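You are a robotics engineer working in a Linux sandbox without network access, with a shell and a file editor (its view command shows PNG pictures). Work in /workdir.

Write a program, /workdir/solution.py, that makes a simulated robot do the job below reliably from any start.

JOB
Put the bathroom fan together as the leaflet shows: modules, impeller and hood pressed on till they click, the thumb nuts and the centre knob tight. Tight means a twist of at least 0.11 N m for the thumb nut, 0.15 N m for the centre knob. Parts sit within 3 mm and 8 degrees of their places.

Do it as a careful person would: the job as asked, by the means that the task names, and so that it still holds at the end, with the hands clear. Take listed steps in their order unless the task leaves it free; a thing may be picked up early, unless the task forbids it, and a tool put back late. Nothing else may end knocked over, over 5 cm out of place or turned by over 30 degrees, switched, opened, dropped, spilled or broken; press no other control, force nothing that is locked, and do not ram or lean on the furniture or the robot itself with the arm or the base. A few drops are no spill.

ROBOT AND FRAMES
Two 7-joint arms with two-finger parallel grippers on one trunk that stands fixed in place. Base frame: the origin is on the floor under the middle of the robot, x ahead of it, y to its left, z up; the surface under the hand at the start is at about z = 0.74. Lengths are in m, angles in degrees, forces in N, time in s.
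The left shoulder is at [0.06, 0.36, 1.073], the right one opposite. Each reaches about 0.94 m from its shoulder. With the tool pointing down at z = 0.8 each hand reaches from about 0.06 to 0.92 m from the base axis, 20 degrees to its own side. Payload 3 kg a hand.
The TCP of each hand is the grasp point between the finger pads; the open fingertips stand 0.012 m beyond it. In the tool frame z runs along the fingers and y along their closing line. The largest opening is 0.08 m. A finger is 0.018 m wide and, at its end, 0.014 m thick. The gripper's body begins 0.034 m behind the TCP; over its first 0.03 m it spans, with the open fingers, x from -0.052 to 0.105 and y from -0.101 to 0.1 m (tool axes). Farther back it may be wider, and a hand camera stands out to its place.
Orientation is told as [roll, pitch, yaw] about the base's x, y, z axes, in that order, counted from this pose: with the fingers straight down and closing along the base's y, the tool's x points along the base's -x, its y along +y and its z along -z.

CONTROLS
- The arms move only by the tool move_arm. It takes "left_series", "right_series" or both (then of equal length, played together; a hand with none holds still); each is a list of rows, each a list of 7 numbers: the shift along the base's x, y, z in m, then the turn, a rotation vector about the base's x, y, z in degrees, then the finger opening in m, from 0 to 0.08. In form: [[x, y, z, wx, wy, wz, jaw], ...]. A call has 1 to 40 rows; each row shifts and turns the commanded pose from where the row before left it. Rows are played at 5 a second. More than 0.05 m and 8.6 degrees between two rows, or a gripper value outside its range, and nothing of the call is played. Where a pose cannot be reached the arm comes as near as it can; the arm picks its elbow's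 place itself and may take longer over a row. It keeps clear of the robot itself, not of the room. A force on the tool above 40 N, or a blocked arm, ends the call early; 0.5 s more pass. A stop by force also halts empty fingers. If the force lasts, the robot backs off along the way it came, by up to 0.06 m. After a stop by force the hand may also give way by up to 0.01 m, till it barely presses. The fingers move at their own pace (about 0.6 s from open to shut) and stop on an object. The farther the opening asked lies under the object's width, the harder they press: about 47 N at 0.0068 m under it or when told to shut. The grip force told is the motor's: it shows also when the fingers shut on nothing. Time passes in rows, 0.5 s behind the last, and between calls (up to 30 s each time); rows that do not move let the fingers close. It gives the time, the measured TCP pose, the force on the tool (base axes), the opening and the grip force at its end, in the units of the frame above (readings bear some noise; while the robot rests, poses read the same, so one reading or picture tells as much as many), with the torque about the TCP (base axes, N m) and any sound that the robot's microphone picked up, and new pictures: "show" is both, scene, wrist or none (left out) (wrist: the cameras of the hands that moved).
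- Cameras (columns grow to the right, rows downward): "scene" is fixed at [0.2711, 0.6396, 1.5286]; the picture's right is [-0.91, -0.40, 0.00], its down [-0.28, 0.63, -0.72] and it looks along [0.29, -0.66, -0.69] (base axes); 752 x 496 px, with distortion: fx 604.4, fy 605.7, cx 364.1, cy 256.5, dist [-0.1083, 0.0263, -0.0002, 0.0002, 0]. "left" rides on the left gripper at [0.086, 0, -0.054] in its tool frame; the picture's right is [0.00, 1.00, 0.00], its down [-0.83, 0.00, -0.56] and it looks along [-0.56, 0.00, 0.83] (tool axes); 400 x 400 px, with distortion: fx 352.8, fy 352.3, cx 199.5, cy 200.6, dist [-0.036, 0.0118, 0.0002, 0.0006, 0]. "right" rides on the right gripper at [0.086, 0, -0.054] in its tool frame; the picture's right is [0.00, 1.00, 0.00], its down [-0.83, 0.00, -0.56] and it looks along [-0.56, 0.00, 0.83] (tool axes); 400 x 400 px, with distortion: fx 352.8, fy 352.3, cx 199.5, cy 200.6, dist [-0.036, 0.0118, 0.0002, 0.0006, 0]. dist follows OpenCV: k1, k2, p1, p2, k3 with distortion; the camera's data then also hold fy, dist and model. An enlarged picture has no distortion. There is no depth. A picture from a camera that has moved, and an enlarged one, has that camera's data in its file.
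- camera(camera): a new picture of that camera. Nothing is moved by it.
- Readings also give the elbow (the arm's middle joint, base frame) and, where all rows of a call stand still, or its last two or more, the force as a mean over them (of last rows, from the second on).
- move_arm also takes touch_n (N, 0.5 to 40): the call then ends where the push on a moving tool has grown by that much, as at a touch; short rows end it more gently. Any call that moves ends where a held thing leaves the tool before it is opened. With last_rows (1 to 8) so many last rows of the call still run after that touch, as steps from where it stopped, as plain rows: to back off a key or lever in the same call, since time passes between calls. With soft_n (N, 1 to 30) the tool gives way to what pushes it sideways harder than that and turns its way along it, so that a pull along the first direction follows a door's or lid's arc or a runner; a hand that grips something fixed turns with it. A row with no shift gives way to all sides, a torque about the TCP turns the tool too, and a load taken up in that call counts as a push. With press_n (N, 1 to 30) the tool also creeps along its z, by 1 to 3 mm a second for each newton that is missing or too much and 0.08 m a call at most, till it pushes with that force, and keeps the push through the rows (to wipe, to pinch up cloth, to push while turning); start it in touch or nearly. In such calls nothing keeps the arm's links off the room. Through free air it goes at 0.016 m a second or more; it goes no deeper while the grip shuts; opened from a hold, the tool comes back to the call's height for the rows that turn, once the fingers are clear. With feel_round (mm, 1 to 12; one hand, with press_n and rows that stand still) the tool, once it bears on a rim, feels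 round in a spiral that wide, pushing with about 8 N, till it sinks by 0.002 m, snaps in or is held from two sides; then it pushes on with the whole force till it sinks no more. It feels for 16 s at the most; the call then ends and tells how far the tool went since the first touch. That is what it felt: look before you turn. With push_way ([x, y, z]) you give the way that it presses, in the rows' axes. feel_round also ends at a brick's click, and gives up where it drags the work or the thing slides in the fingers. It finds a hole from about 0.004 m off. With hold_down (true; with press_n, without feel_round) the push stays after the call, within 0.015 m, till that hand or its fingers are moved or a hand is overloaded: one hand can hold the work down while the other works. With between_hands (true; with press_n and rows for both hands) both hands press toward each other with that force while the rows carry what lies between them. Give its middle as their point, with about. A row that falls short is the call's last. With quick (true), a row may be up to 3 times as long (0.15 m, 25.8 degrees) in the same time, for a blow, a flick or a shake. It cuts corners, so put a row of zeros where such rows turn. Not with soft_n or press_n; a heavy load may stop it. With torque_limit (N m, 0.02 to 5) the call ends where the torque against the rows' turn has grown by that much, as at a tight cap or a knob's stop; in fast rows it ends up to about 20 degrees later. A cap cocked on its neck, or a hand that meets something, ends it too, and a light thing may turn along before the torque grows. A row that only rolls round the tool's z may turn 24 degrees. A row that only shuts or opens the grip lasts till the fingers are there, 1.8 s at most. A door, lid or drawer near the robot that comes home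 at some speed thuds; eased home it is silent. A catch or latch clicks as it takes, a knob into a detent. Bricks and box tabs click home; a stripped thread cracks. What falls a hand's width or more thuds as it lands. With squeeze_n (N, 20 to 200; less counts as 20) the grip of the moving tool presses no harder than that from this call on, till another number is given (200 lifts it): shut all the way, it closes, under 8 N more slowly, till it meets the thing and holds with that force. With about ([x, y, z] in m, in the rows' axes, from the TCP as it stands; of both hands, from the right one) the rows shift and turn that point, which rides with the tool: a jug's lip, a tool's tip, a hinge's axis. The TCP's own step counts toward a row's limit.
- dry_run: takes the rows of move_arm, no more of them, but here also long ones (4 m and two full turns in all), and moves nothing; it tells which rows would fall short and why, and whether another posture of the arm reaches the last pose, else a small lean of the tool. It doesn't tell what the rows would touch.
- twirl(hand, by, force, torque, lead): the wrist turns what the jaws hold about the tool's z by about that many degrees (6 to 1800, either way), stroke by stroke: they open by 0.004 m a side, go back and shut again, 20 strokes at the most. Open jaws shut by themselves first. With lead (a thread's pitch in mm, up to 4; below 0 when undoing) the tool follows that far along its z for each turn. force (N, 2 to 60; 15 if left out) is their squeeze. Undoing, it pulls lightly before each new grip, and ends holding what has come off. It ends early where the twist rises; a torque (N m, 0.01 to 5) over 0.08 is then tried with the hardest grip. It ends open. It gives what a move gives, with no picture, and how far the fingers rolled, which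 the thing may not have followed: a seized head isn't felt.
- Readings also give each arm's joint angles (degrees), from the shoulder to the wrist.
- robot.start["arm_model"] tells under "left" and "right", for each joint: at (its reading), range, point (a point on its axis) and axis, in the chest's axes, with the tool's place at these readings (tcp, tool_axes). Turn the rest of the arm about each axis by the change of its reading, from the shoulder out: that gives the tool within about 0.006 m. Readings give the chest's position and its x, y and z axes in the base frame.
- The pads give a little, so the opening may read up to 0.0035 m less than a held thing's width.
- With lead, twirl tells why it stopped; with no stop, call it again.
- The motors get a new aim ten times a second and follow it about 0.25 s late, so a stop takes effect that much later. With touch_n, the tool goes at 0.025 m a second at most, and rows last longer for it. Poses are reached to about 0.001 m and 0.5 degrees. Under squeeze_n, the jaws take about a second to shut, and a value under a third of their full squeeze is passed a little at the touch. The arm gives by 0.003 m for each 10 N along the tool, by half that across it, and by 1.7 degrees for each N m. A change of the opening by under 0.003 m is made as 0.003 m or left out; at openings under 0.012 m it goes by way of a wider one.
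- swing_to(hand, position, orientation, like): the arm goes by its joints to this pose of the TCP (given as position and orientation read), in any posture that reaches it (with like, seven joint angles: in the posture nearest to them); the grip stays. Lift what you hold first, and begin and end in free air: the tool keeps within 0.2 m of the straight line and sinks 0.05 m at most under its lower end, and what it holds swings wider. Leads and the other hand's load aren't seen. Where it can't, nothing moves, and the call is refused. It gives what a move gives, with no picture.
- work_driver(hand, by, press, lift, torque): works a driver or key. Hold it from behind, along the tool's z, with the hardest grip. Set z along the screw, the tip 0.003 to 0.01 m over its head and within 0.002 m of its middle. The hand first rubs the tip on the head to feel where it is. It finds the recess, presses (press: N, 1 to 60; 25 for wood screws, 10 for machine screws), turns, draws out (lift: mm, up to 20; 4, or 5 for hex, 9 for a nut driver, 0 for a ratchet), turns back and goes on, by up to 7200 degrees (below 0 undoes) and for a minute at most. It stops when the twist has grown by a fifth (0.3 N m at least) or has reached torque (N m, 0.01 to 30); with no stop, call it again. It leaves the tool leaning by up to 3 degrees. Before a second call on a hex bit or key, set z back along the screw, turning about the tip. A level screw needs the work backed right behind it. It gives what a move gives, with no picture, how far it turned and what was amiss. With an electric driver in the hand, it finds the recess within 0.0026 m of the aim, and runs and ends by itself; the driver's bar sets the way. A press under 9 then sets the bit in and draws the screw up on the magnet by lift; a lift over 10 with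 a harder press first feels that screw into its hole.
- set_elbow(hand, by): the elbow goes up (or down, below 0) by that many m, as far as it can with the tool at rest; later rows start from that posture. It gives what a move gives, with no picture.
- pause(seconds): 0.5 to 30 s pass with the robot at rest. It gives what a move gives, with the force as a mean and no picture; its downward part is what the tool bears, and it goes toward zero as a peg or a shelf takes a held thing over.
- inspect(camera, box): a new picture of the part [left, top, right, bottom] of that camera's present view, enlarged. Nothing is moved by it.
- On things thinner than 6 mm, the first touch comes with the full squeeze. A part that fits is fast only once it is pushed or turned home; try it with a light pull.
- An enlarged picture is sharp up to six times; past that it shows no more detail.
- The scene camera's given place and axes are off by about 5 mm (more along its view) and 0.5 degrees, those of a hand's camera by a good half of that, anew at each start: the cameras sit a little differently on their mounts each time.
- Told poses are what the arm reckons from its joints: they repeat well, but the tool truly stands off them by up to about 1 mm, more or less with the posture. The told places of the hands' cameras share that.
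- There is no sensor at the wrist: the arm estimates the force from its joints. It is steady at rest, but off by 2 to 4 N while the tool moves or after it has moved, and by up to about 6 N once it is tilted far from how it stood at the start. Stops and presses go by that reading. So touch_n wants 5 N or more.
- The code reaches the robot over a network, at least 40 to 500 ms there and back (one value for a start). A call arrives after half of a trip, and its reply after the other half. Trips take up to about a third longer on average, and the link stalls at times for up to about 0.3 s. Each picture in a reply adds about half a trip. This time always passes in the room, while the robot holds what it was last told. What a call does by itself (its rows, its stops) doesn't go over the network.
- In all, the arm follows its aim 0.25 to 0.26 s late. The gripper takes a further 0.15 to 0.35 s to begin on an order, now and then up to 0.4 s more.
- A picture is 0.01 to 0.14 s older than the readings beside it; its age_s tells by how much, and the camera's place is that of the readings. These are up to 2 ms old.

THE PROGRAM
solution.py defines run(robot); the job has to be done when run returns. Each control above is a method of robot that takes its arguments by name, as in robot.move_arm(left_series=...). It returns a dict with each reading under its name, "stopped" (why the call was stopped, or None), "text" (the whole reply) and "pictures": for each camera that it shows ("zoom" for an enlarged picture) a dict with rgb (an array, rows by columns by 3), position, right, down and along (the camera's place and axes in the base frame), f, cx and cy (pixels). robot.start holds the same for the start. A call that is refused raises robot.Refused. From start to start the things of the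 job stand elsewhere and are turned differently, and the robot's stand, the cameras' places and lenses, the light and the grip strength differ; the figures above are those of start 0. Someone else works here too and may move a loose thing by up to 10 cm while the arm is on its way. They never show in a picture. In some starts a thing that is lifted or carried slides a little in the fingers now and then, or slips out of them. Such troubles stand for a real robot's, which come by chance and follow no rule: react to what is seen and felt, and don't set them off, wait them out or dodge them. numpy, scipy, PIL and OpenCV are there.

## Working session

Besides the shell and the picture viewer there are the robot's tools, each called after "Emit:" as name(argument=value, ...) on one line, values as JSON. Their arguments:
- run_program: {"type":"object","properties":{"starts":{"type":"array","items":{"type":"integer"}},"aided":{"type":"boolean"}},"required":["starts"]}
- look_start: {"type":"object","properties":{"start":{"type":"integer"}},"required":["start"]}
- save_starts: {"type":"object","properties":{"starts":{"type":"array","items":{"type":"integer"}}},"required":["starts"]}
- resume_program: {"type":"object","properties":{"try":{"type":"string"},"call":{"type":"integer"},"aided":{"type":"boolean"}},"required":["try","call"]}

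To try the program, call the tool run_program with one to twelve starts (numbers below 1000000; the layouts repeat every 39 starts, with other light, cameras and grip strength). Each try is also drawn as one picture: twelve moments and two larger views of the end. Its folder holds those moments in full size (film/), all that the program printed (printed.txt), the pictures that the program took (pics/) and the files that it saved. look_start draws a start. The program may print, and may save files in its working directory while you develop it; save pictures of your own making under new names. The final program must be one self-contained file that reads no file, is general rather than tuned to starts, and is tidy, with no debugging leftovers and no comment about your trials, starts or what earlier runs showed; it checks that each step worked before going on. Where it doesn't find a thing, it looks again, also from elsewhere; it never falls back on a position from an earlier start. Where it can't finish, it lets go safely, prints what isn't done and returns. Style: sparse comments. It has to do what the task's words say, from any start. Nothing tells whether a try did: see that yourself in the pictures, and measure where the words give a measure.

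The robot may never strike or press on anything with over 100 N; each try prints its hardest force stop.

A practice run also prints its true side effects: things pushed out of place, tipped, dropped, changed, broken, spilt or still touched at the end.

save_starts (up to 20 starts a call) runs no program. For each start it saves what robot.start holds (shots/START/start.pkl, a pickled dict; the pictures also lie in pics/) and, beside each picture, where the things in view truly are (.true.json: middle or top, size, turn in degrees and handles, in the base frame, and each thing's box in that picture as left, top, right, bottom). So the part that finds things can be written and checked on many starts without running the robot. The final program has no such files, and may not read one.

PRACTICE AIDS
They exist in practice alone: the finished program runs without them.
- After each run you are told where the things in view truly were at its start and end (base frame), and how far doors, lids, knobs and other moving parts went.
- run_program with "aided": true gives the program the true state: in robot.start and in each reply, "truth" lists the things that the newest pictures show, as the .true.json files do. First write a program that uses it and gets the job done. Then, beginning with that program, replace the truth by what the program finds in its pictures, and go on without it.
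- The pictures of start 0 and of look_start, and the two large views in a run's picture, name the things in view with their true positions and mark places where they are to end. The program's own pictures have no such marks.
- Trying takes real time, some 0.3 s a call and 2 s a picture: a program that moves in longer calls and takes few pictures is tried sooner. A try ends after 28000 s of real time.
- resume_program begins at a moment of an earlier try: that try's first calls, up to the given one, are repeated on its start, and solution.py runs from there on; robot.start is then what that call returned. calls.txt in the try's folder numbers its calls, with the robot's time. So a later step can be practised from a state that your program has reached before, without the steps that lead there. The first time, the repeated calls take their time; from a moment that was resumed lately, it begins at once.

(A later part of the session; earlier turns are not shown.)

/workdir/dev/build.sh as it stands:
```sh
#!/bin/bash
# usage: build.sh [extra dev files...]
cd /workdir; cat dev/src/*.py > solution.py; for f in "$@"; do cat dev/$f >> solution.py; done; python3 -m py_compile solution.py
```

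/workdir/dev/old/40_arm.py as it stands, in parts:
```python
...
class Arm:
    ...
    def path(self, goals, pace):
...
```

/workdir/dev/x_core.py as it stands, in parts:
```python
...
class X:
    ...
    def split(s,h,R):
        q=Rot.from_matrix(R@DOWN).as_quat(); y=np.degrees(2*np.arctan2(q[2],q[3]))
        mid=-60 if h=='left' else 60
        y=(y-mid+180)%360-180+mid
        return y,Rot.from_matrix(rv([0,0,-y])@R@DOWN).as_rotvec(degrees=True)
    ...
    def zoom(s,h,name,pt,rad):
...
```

View /workdir/tmp/m2.png

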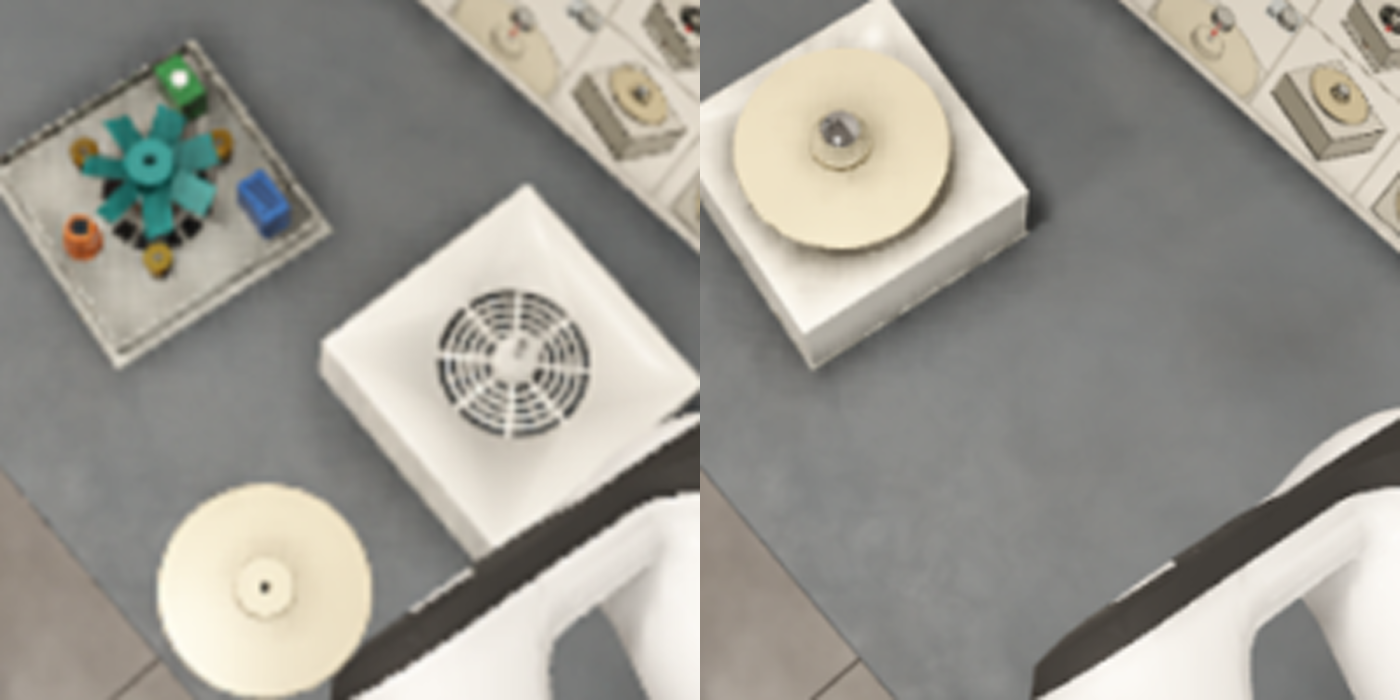

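View /workdir/tmp/m.png

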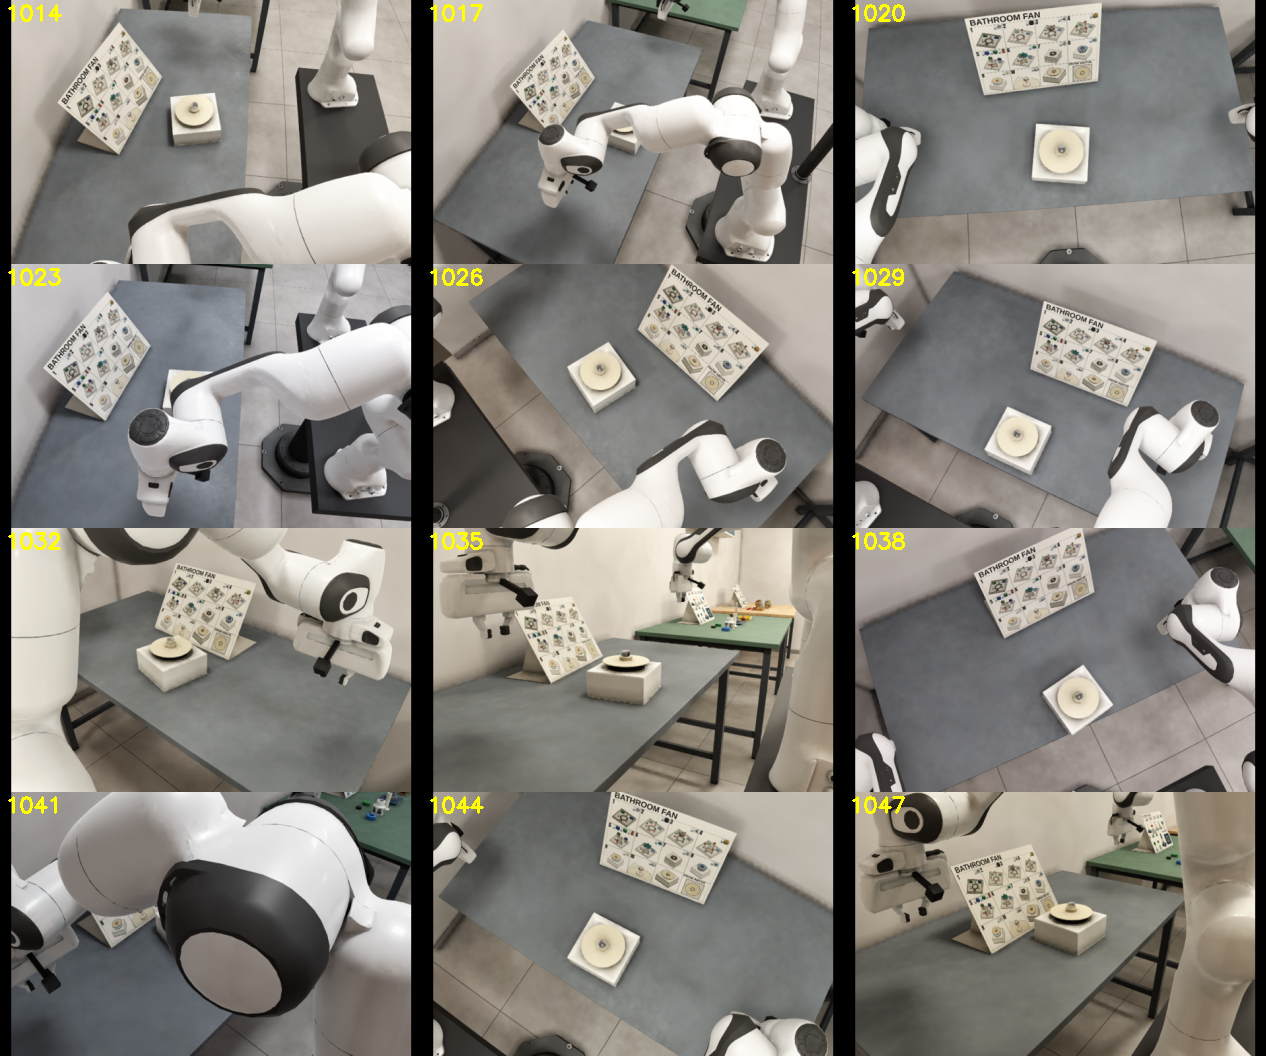

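```bash
cd /workdir; ls runs/053_start1026/pics | head -6; ls runs/053_start1026/pics | wc -l; cat runs/053_start1026/pics/$(ls runs/053_start1026/pics | grep json | sed -n 5p); cat > tmp/inner.py <<'E'
import cv2,glob,json,sys,numpy as np
ims=[]
for d in sorted(glob.glob(f'/workdir/runs/{sys.argv[1]}_start*')):
    best=None
    for f in sorted(glob.glob(d+'/pics/*.png'))[::-1]:
        im=cv2.imread(f); h=cv2.cvtColor(im,cv2.COLOR_BGR2HSV).astype(int)
        m=lambda a,b,s:((h[...,0]>=a)&(h[...,0]<=b)&(h[...,1]>s)&(h[...,2]>50)).mean()
        if m(80,97,110)>0.02 and m(100,118,130)>0.002 and m(50,76,100)>0.002 and (h[...,2]>150).mean()>0.2: best=im; break
    im=cv2.resize(best,(400,400),interpolation=cv2.INTER_AREA) if best is not None else np.zeros((400,400,3),np.uint8)
    cv2.putText(im,d.split('start')[1]+' '+f.split('/')[-1][:4],(5,20),0,.7,(0,255,255),2); ims.append(im)
ims+=[ims[0]*0]*(-len(ims)%4)
cv2.imwrite('/workdir/tmp/m.png',np.vstack([np.hstack(ims[i:i+4]) for i in range(0,len(ims),4)]))
E
python3 tmp/inner.py 053
```

```text
000_left.json
000_left.png
000_right.json
000_right.png
000_scene.json
000_scene.png
600
{"position": [0.5889, -0.0584, 1.2419], "right": [0.0034, 1.0, 0.0014], "down": [0.9381, -0.0036, 0.3464], "along": [0.3464, 0.0002, -0.9381], "f": 599.8, "cx": 190.6, "cy": 346.3, "age_s": 0.112}
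```

View /workdir/tmp/m.png

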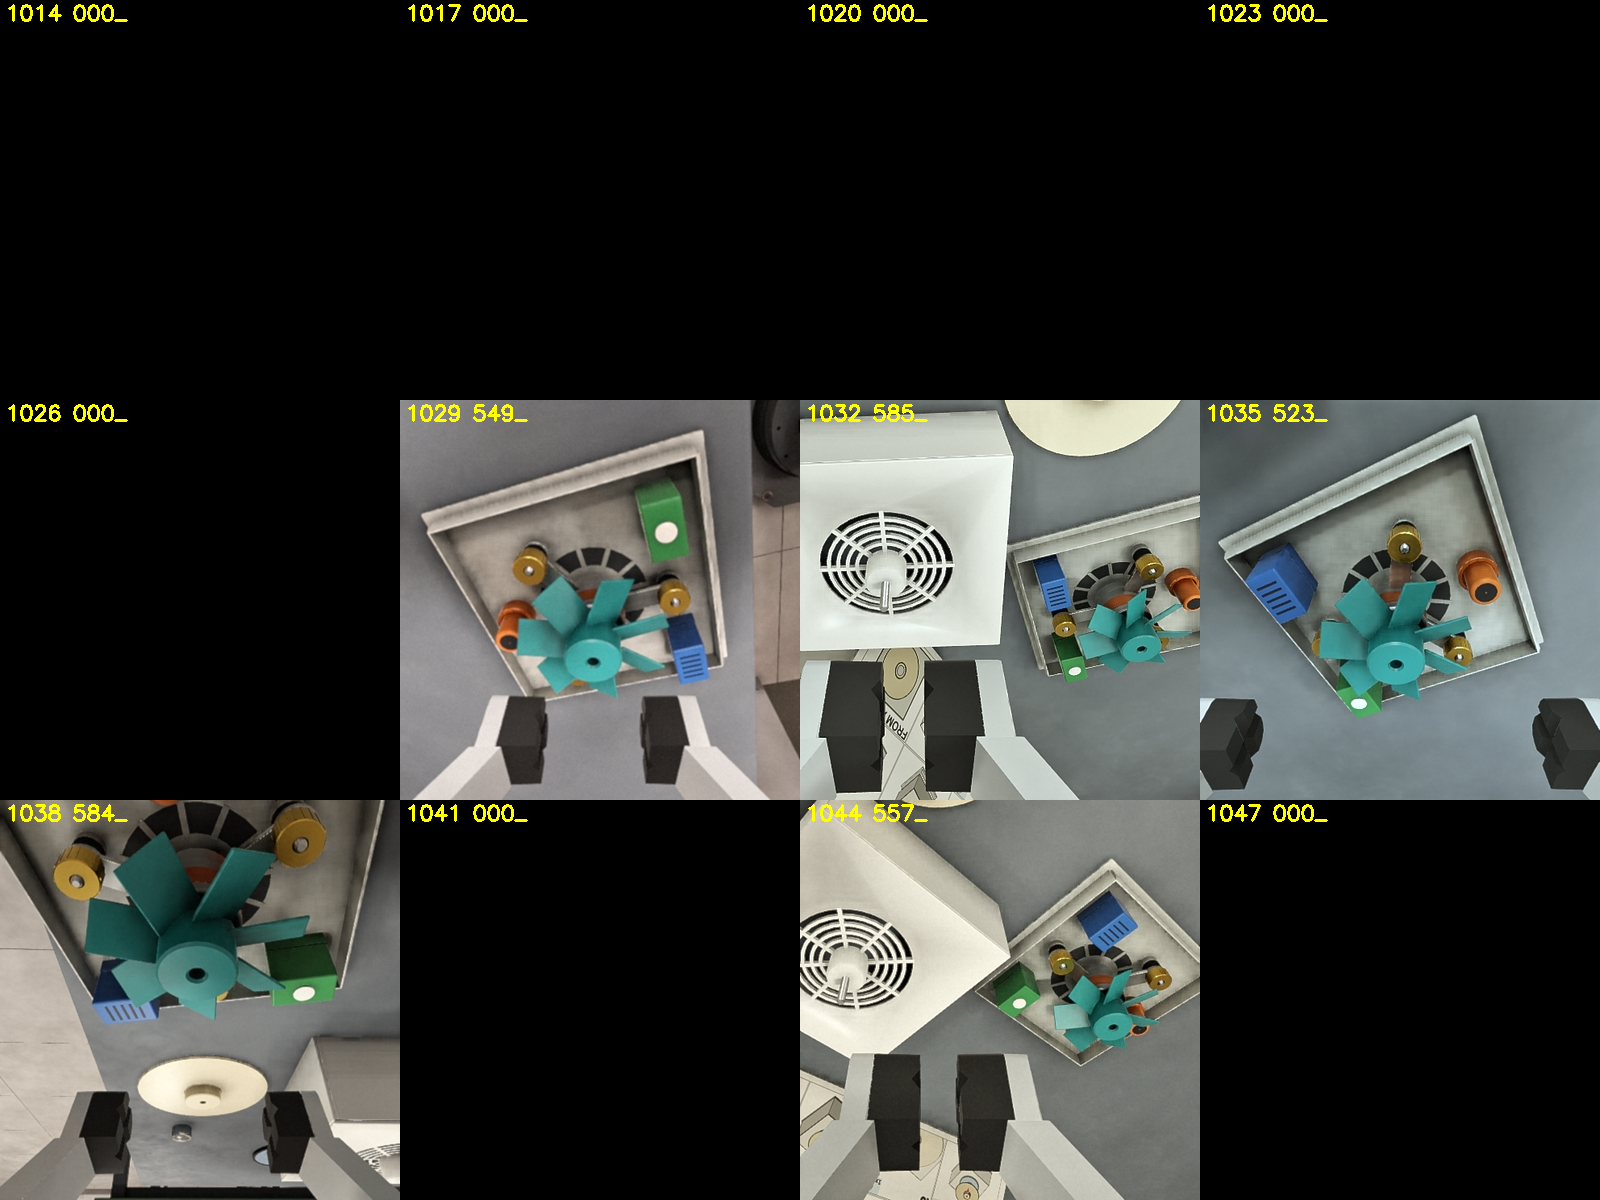

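```bash
cd /workdir; for d in runs/053_start*; do echo -n "$d $(ls $d/pics/*.png | wc -l) $(ls $d/pics/*.png | sort | tail -1 | xargs basename); "; done; echo; cat > tmp/inner.py <<'E'
import cv2,glob,json,sys,os,numpy as np
ims=[]
for d in sorted(glob.glob(f'/workdir/runs/{sys.argv[1]}_start*')):
    best=None
    for f in sorted(glob.glob(d+'/pics/*zoom.png'),key=lambda f:-int(os.path.basename(f).split('_')[0])):
        im=cv2.imread(f); h=cv2.cvtColor(im,cv2.COLOR_BGR2HSV).astype(int)
        m=lambda a,b,s:((h[...,0]>=a)&(h[...,0]<=b)&(h[...,1]>s)&(h[...,2]>40)).mean()
        if m(80,99,90)>0.015 and m(101,120,110)>0.0005 and m(48,76,80)>0.0005 and m(3,28,130)>0.002: best=im; break
    im=cv2.resize(best,(400,400),interpolation=cv2.INTER_AREA) if best is not None else np.zeros((400,400,3),np.uint8)
    cv2.putText(im,d.split('start')[1]+' '+f.split('/')[-1][:4],(5,20),0,.7,(0,255,255),2); ims.append(im)
ims+=[ims[0]*0]*(-len(ims)%4)
cv2.imwrite('/workdir/tmp/m.png',np.vstack([np.hstack(ims[i:i+4]) for i in range(0,len(ims),4)]))
E
python3 tmp/inner.py 053
```

```text
runs/053_start1014 193 669_zoom.png; runs/053_start1017 175 643_zoom.png; runs/053_start1020 182 629_zoom.png; runs/053_start1023 196 669_zoom.png; runs/053_start1026 300 880_zoom.png; runs/053_start1029 203 676_zoom.png; runs/053_start1032 213 736_zoom.png; runs/053_start1035 206 681_zoom.png; runs/053_start1038 188 704_zoom.png; runs/053_start1041 177 633_zoom.png; runs/053_start1044 212 695_zoom.png; runs/053_start1047 237 756_zoom.png; 
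```

View /workdir/tmp/m.png

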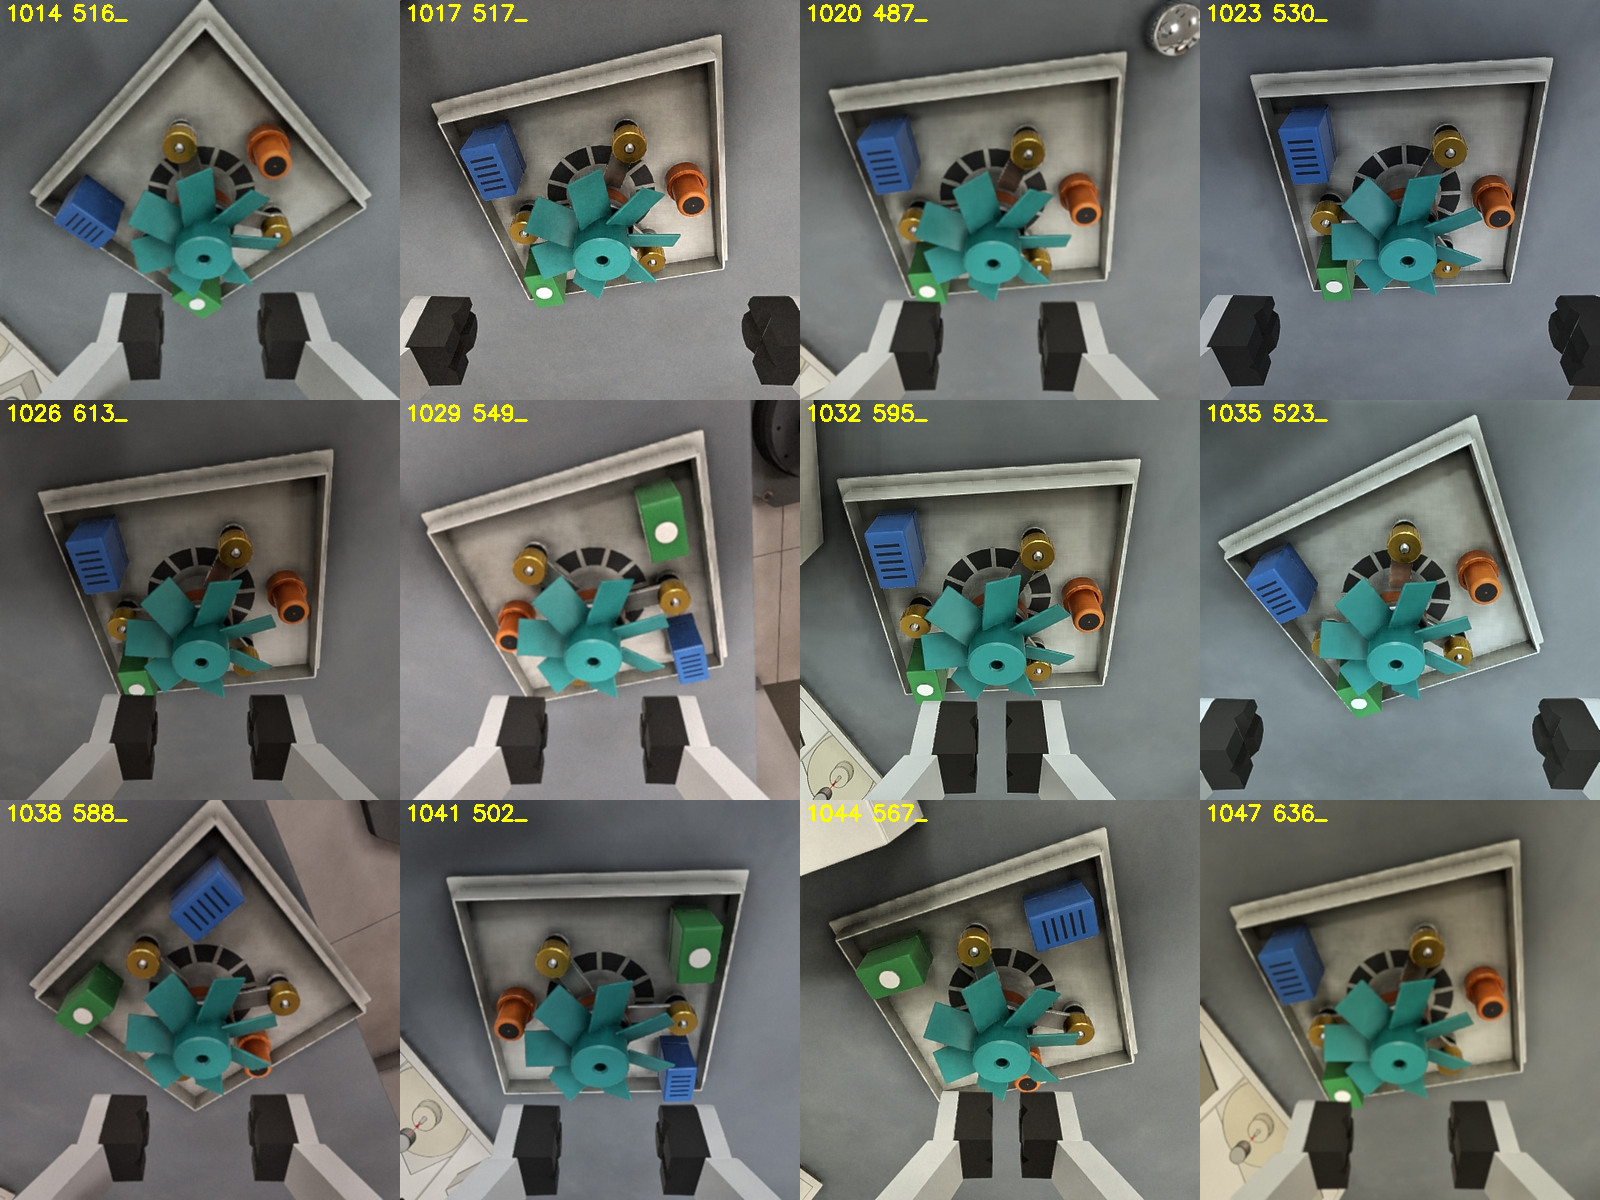

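```bash
cd /workdir; python3 - <<'E'
import glob,os,json,cv2,numpy as np
d='runs/053_start1026'
fs=sorted(glob.glob(d+'/pics/*zoom.png'),key=lambda f:int(os.path.basename(f).split('_')[0]))
fs=[f for f in fs if int(os.path.basename(f).split('_')[0])>650]
print(len(fs),[os.path.basename(f).split('_')[0] for f in fs])
sel=fs[:6]+fs[6:-16:max(1,(len(fs)-22)//10)][:10]+fs[-16:]
ims=[]
for f in sel:
    im=cv2.resize(cv2.imread(f),(200,200),interpolation=cv2.INTER_AREA); cv2.putText(im,os.path.basename(f)[:3],(3,16),0,.55,(0,255,255),2); ims.append(im)
ims+=[ims[0]*0]*(-len(ims)%8)
cv2.imwrite('tmp/m.png',np.vstack([np.hstack(ims[i:i+8]) for i in range(0,len(ims),8)]))
E
```

```text
85 ['651', '654', '658', '667', '668', '670', '674', '675', '679', '681', '683', '684', '688', '690', '692', '693', '698', '700', '702', '703', '707', '708', '712', '714', '716', '717', '721', '723', '725', '726', '730', '732', '734', '735', '739', '740', '744', '745', '749', '752', '754', '755', '759', '761', '763', '764', '769', '775', '776', '777', '778', '779', '780', '781', '782', '783', '784', '785', '786', '787', '788', '789', '790', '792', '794', '796', '798', '800', '803', '805', '809', '810', '814', '816', '818', '819', '828', '829', '831', '838', '844', '851', '857', '879', '880']
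```

View /workdir/tmp/m.png

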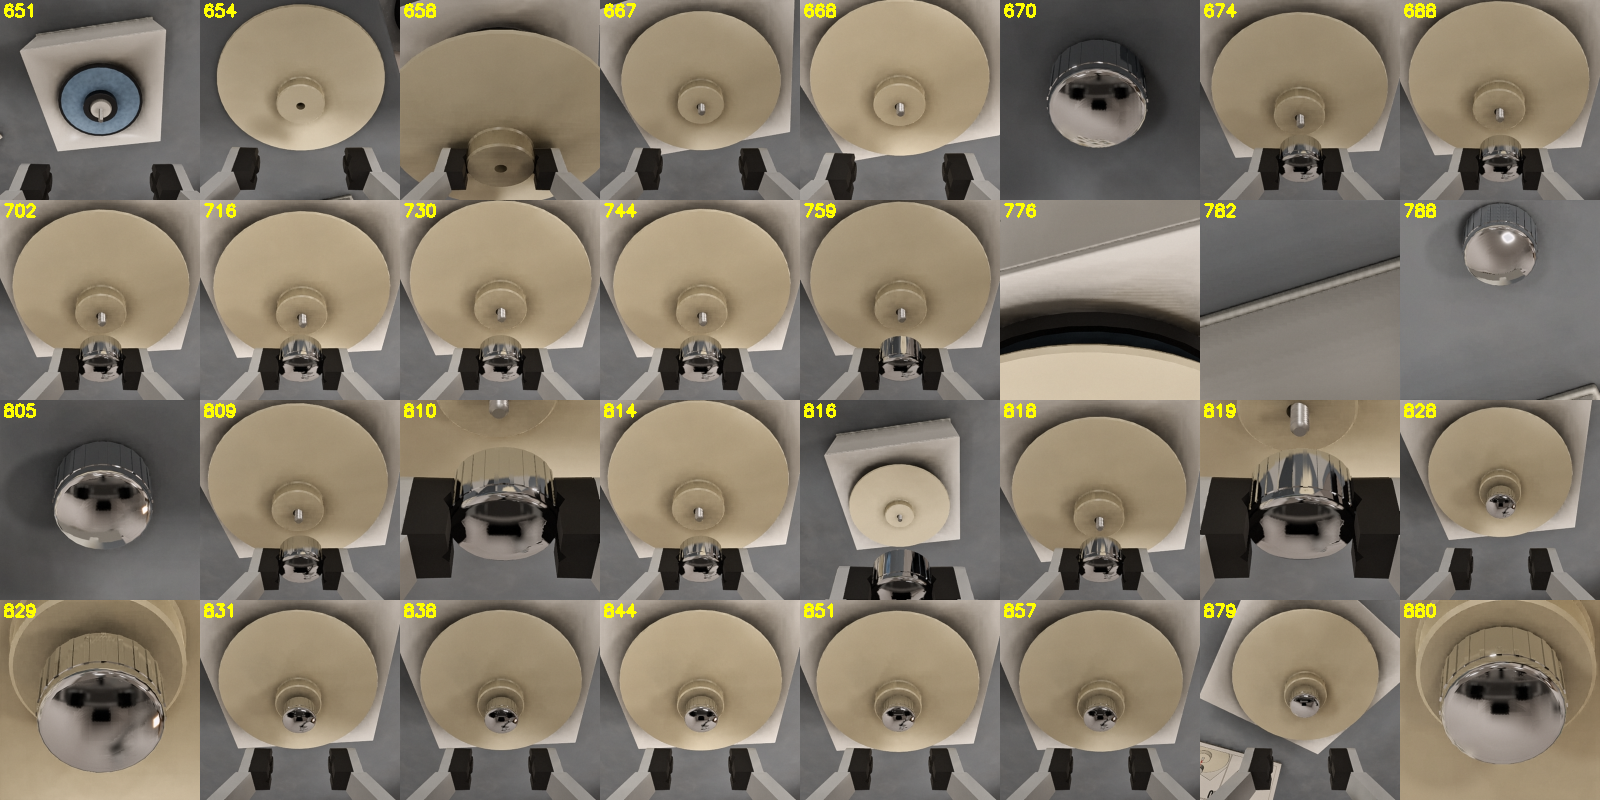

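```bash
cd /workdir; dev/build.sh dbg.py
```

```text
(no output)
```

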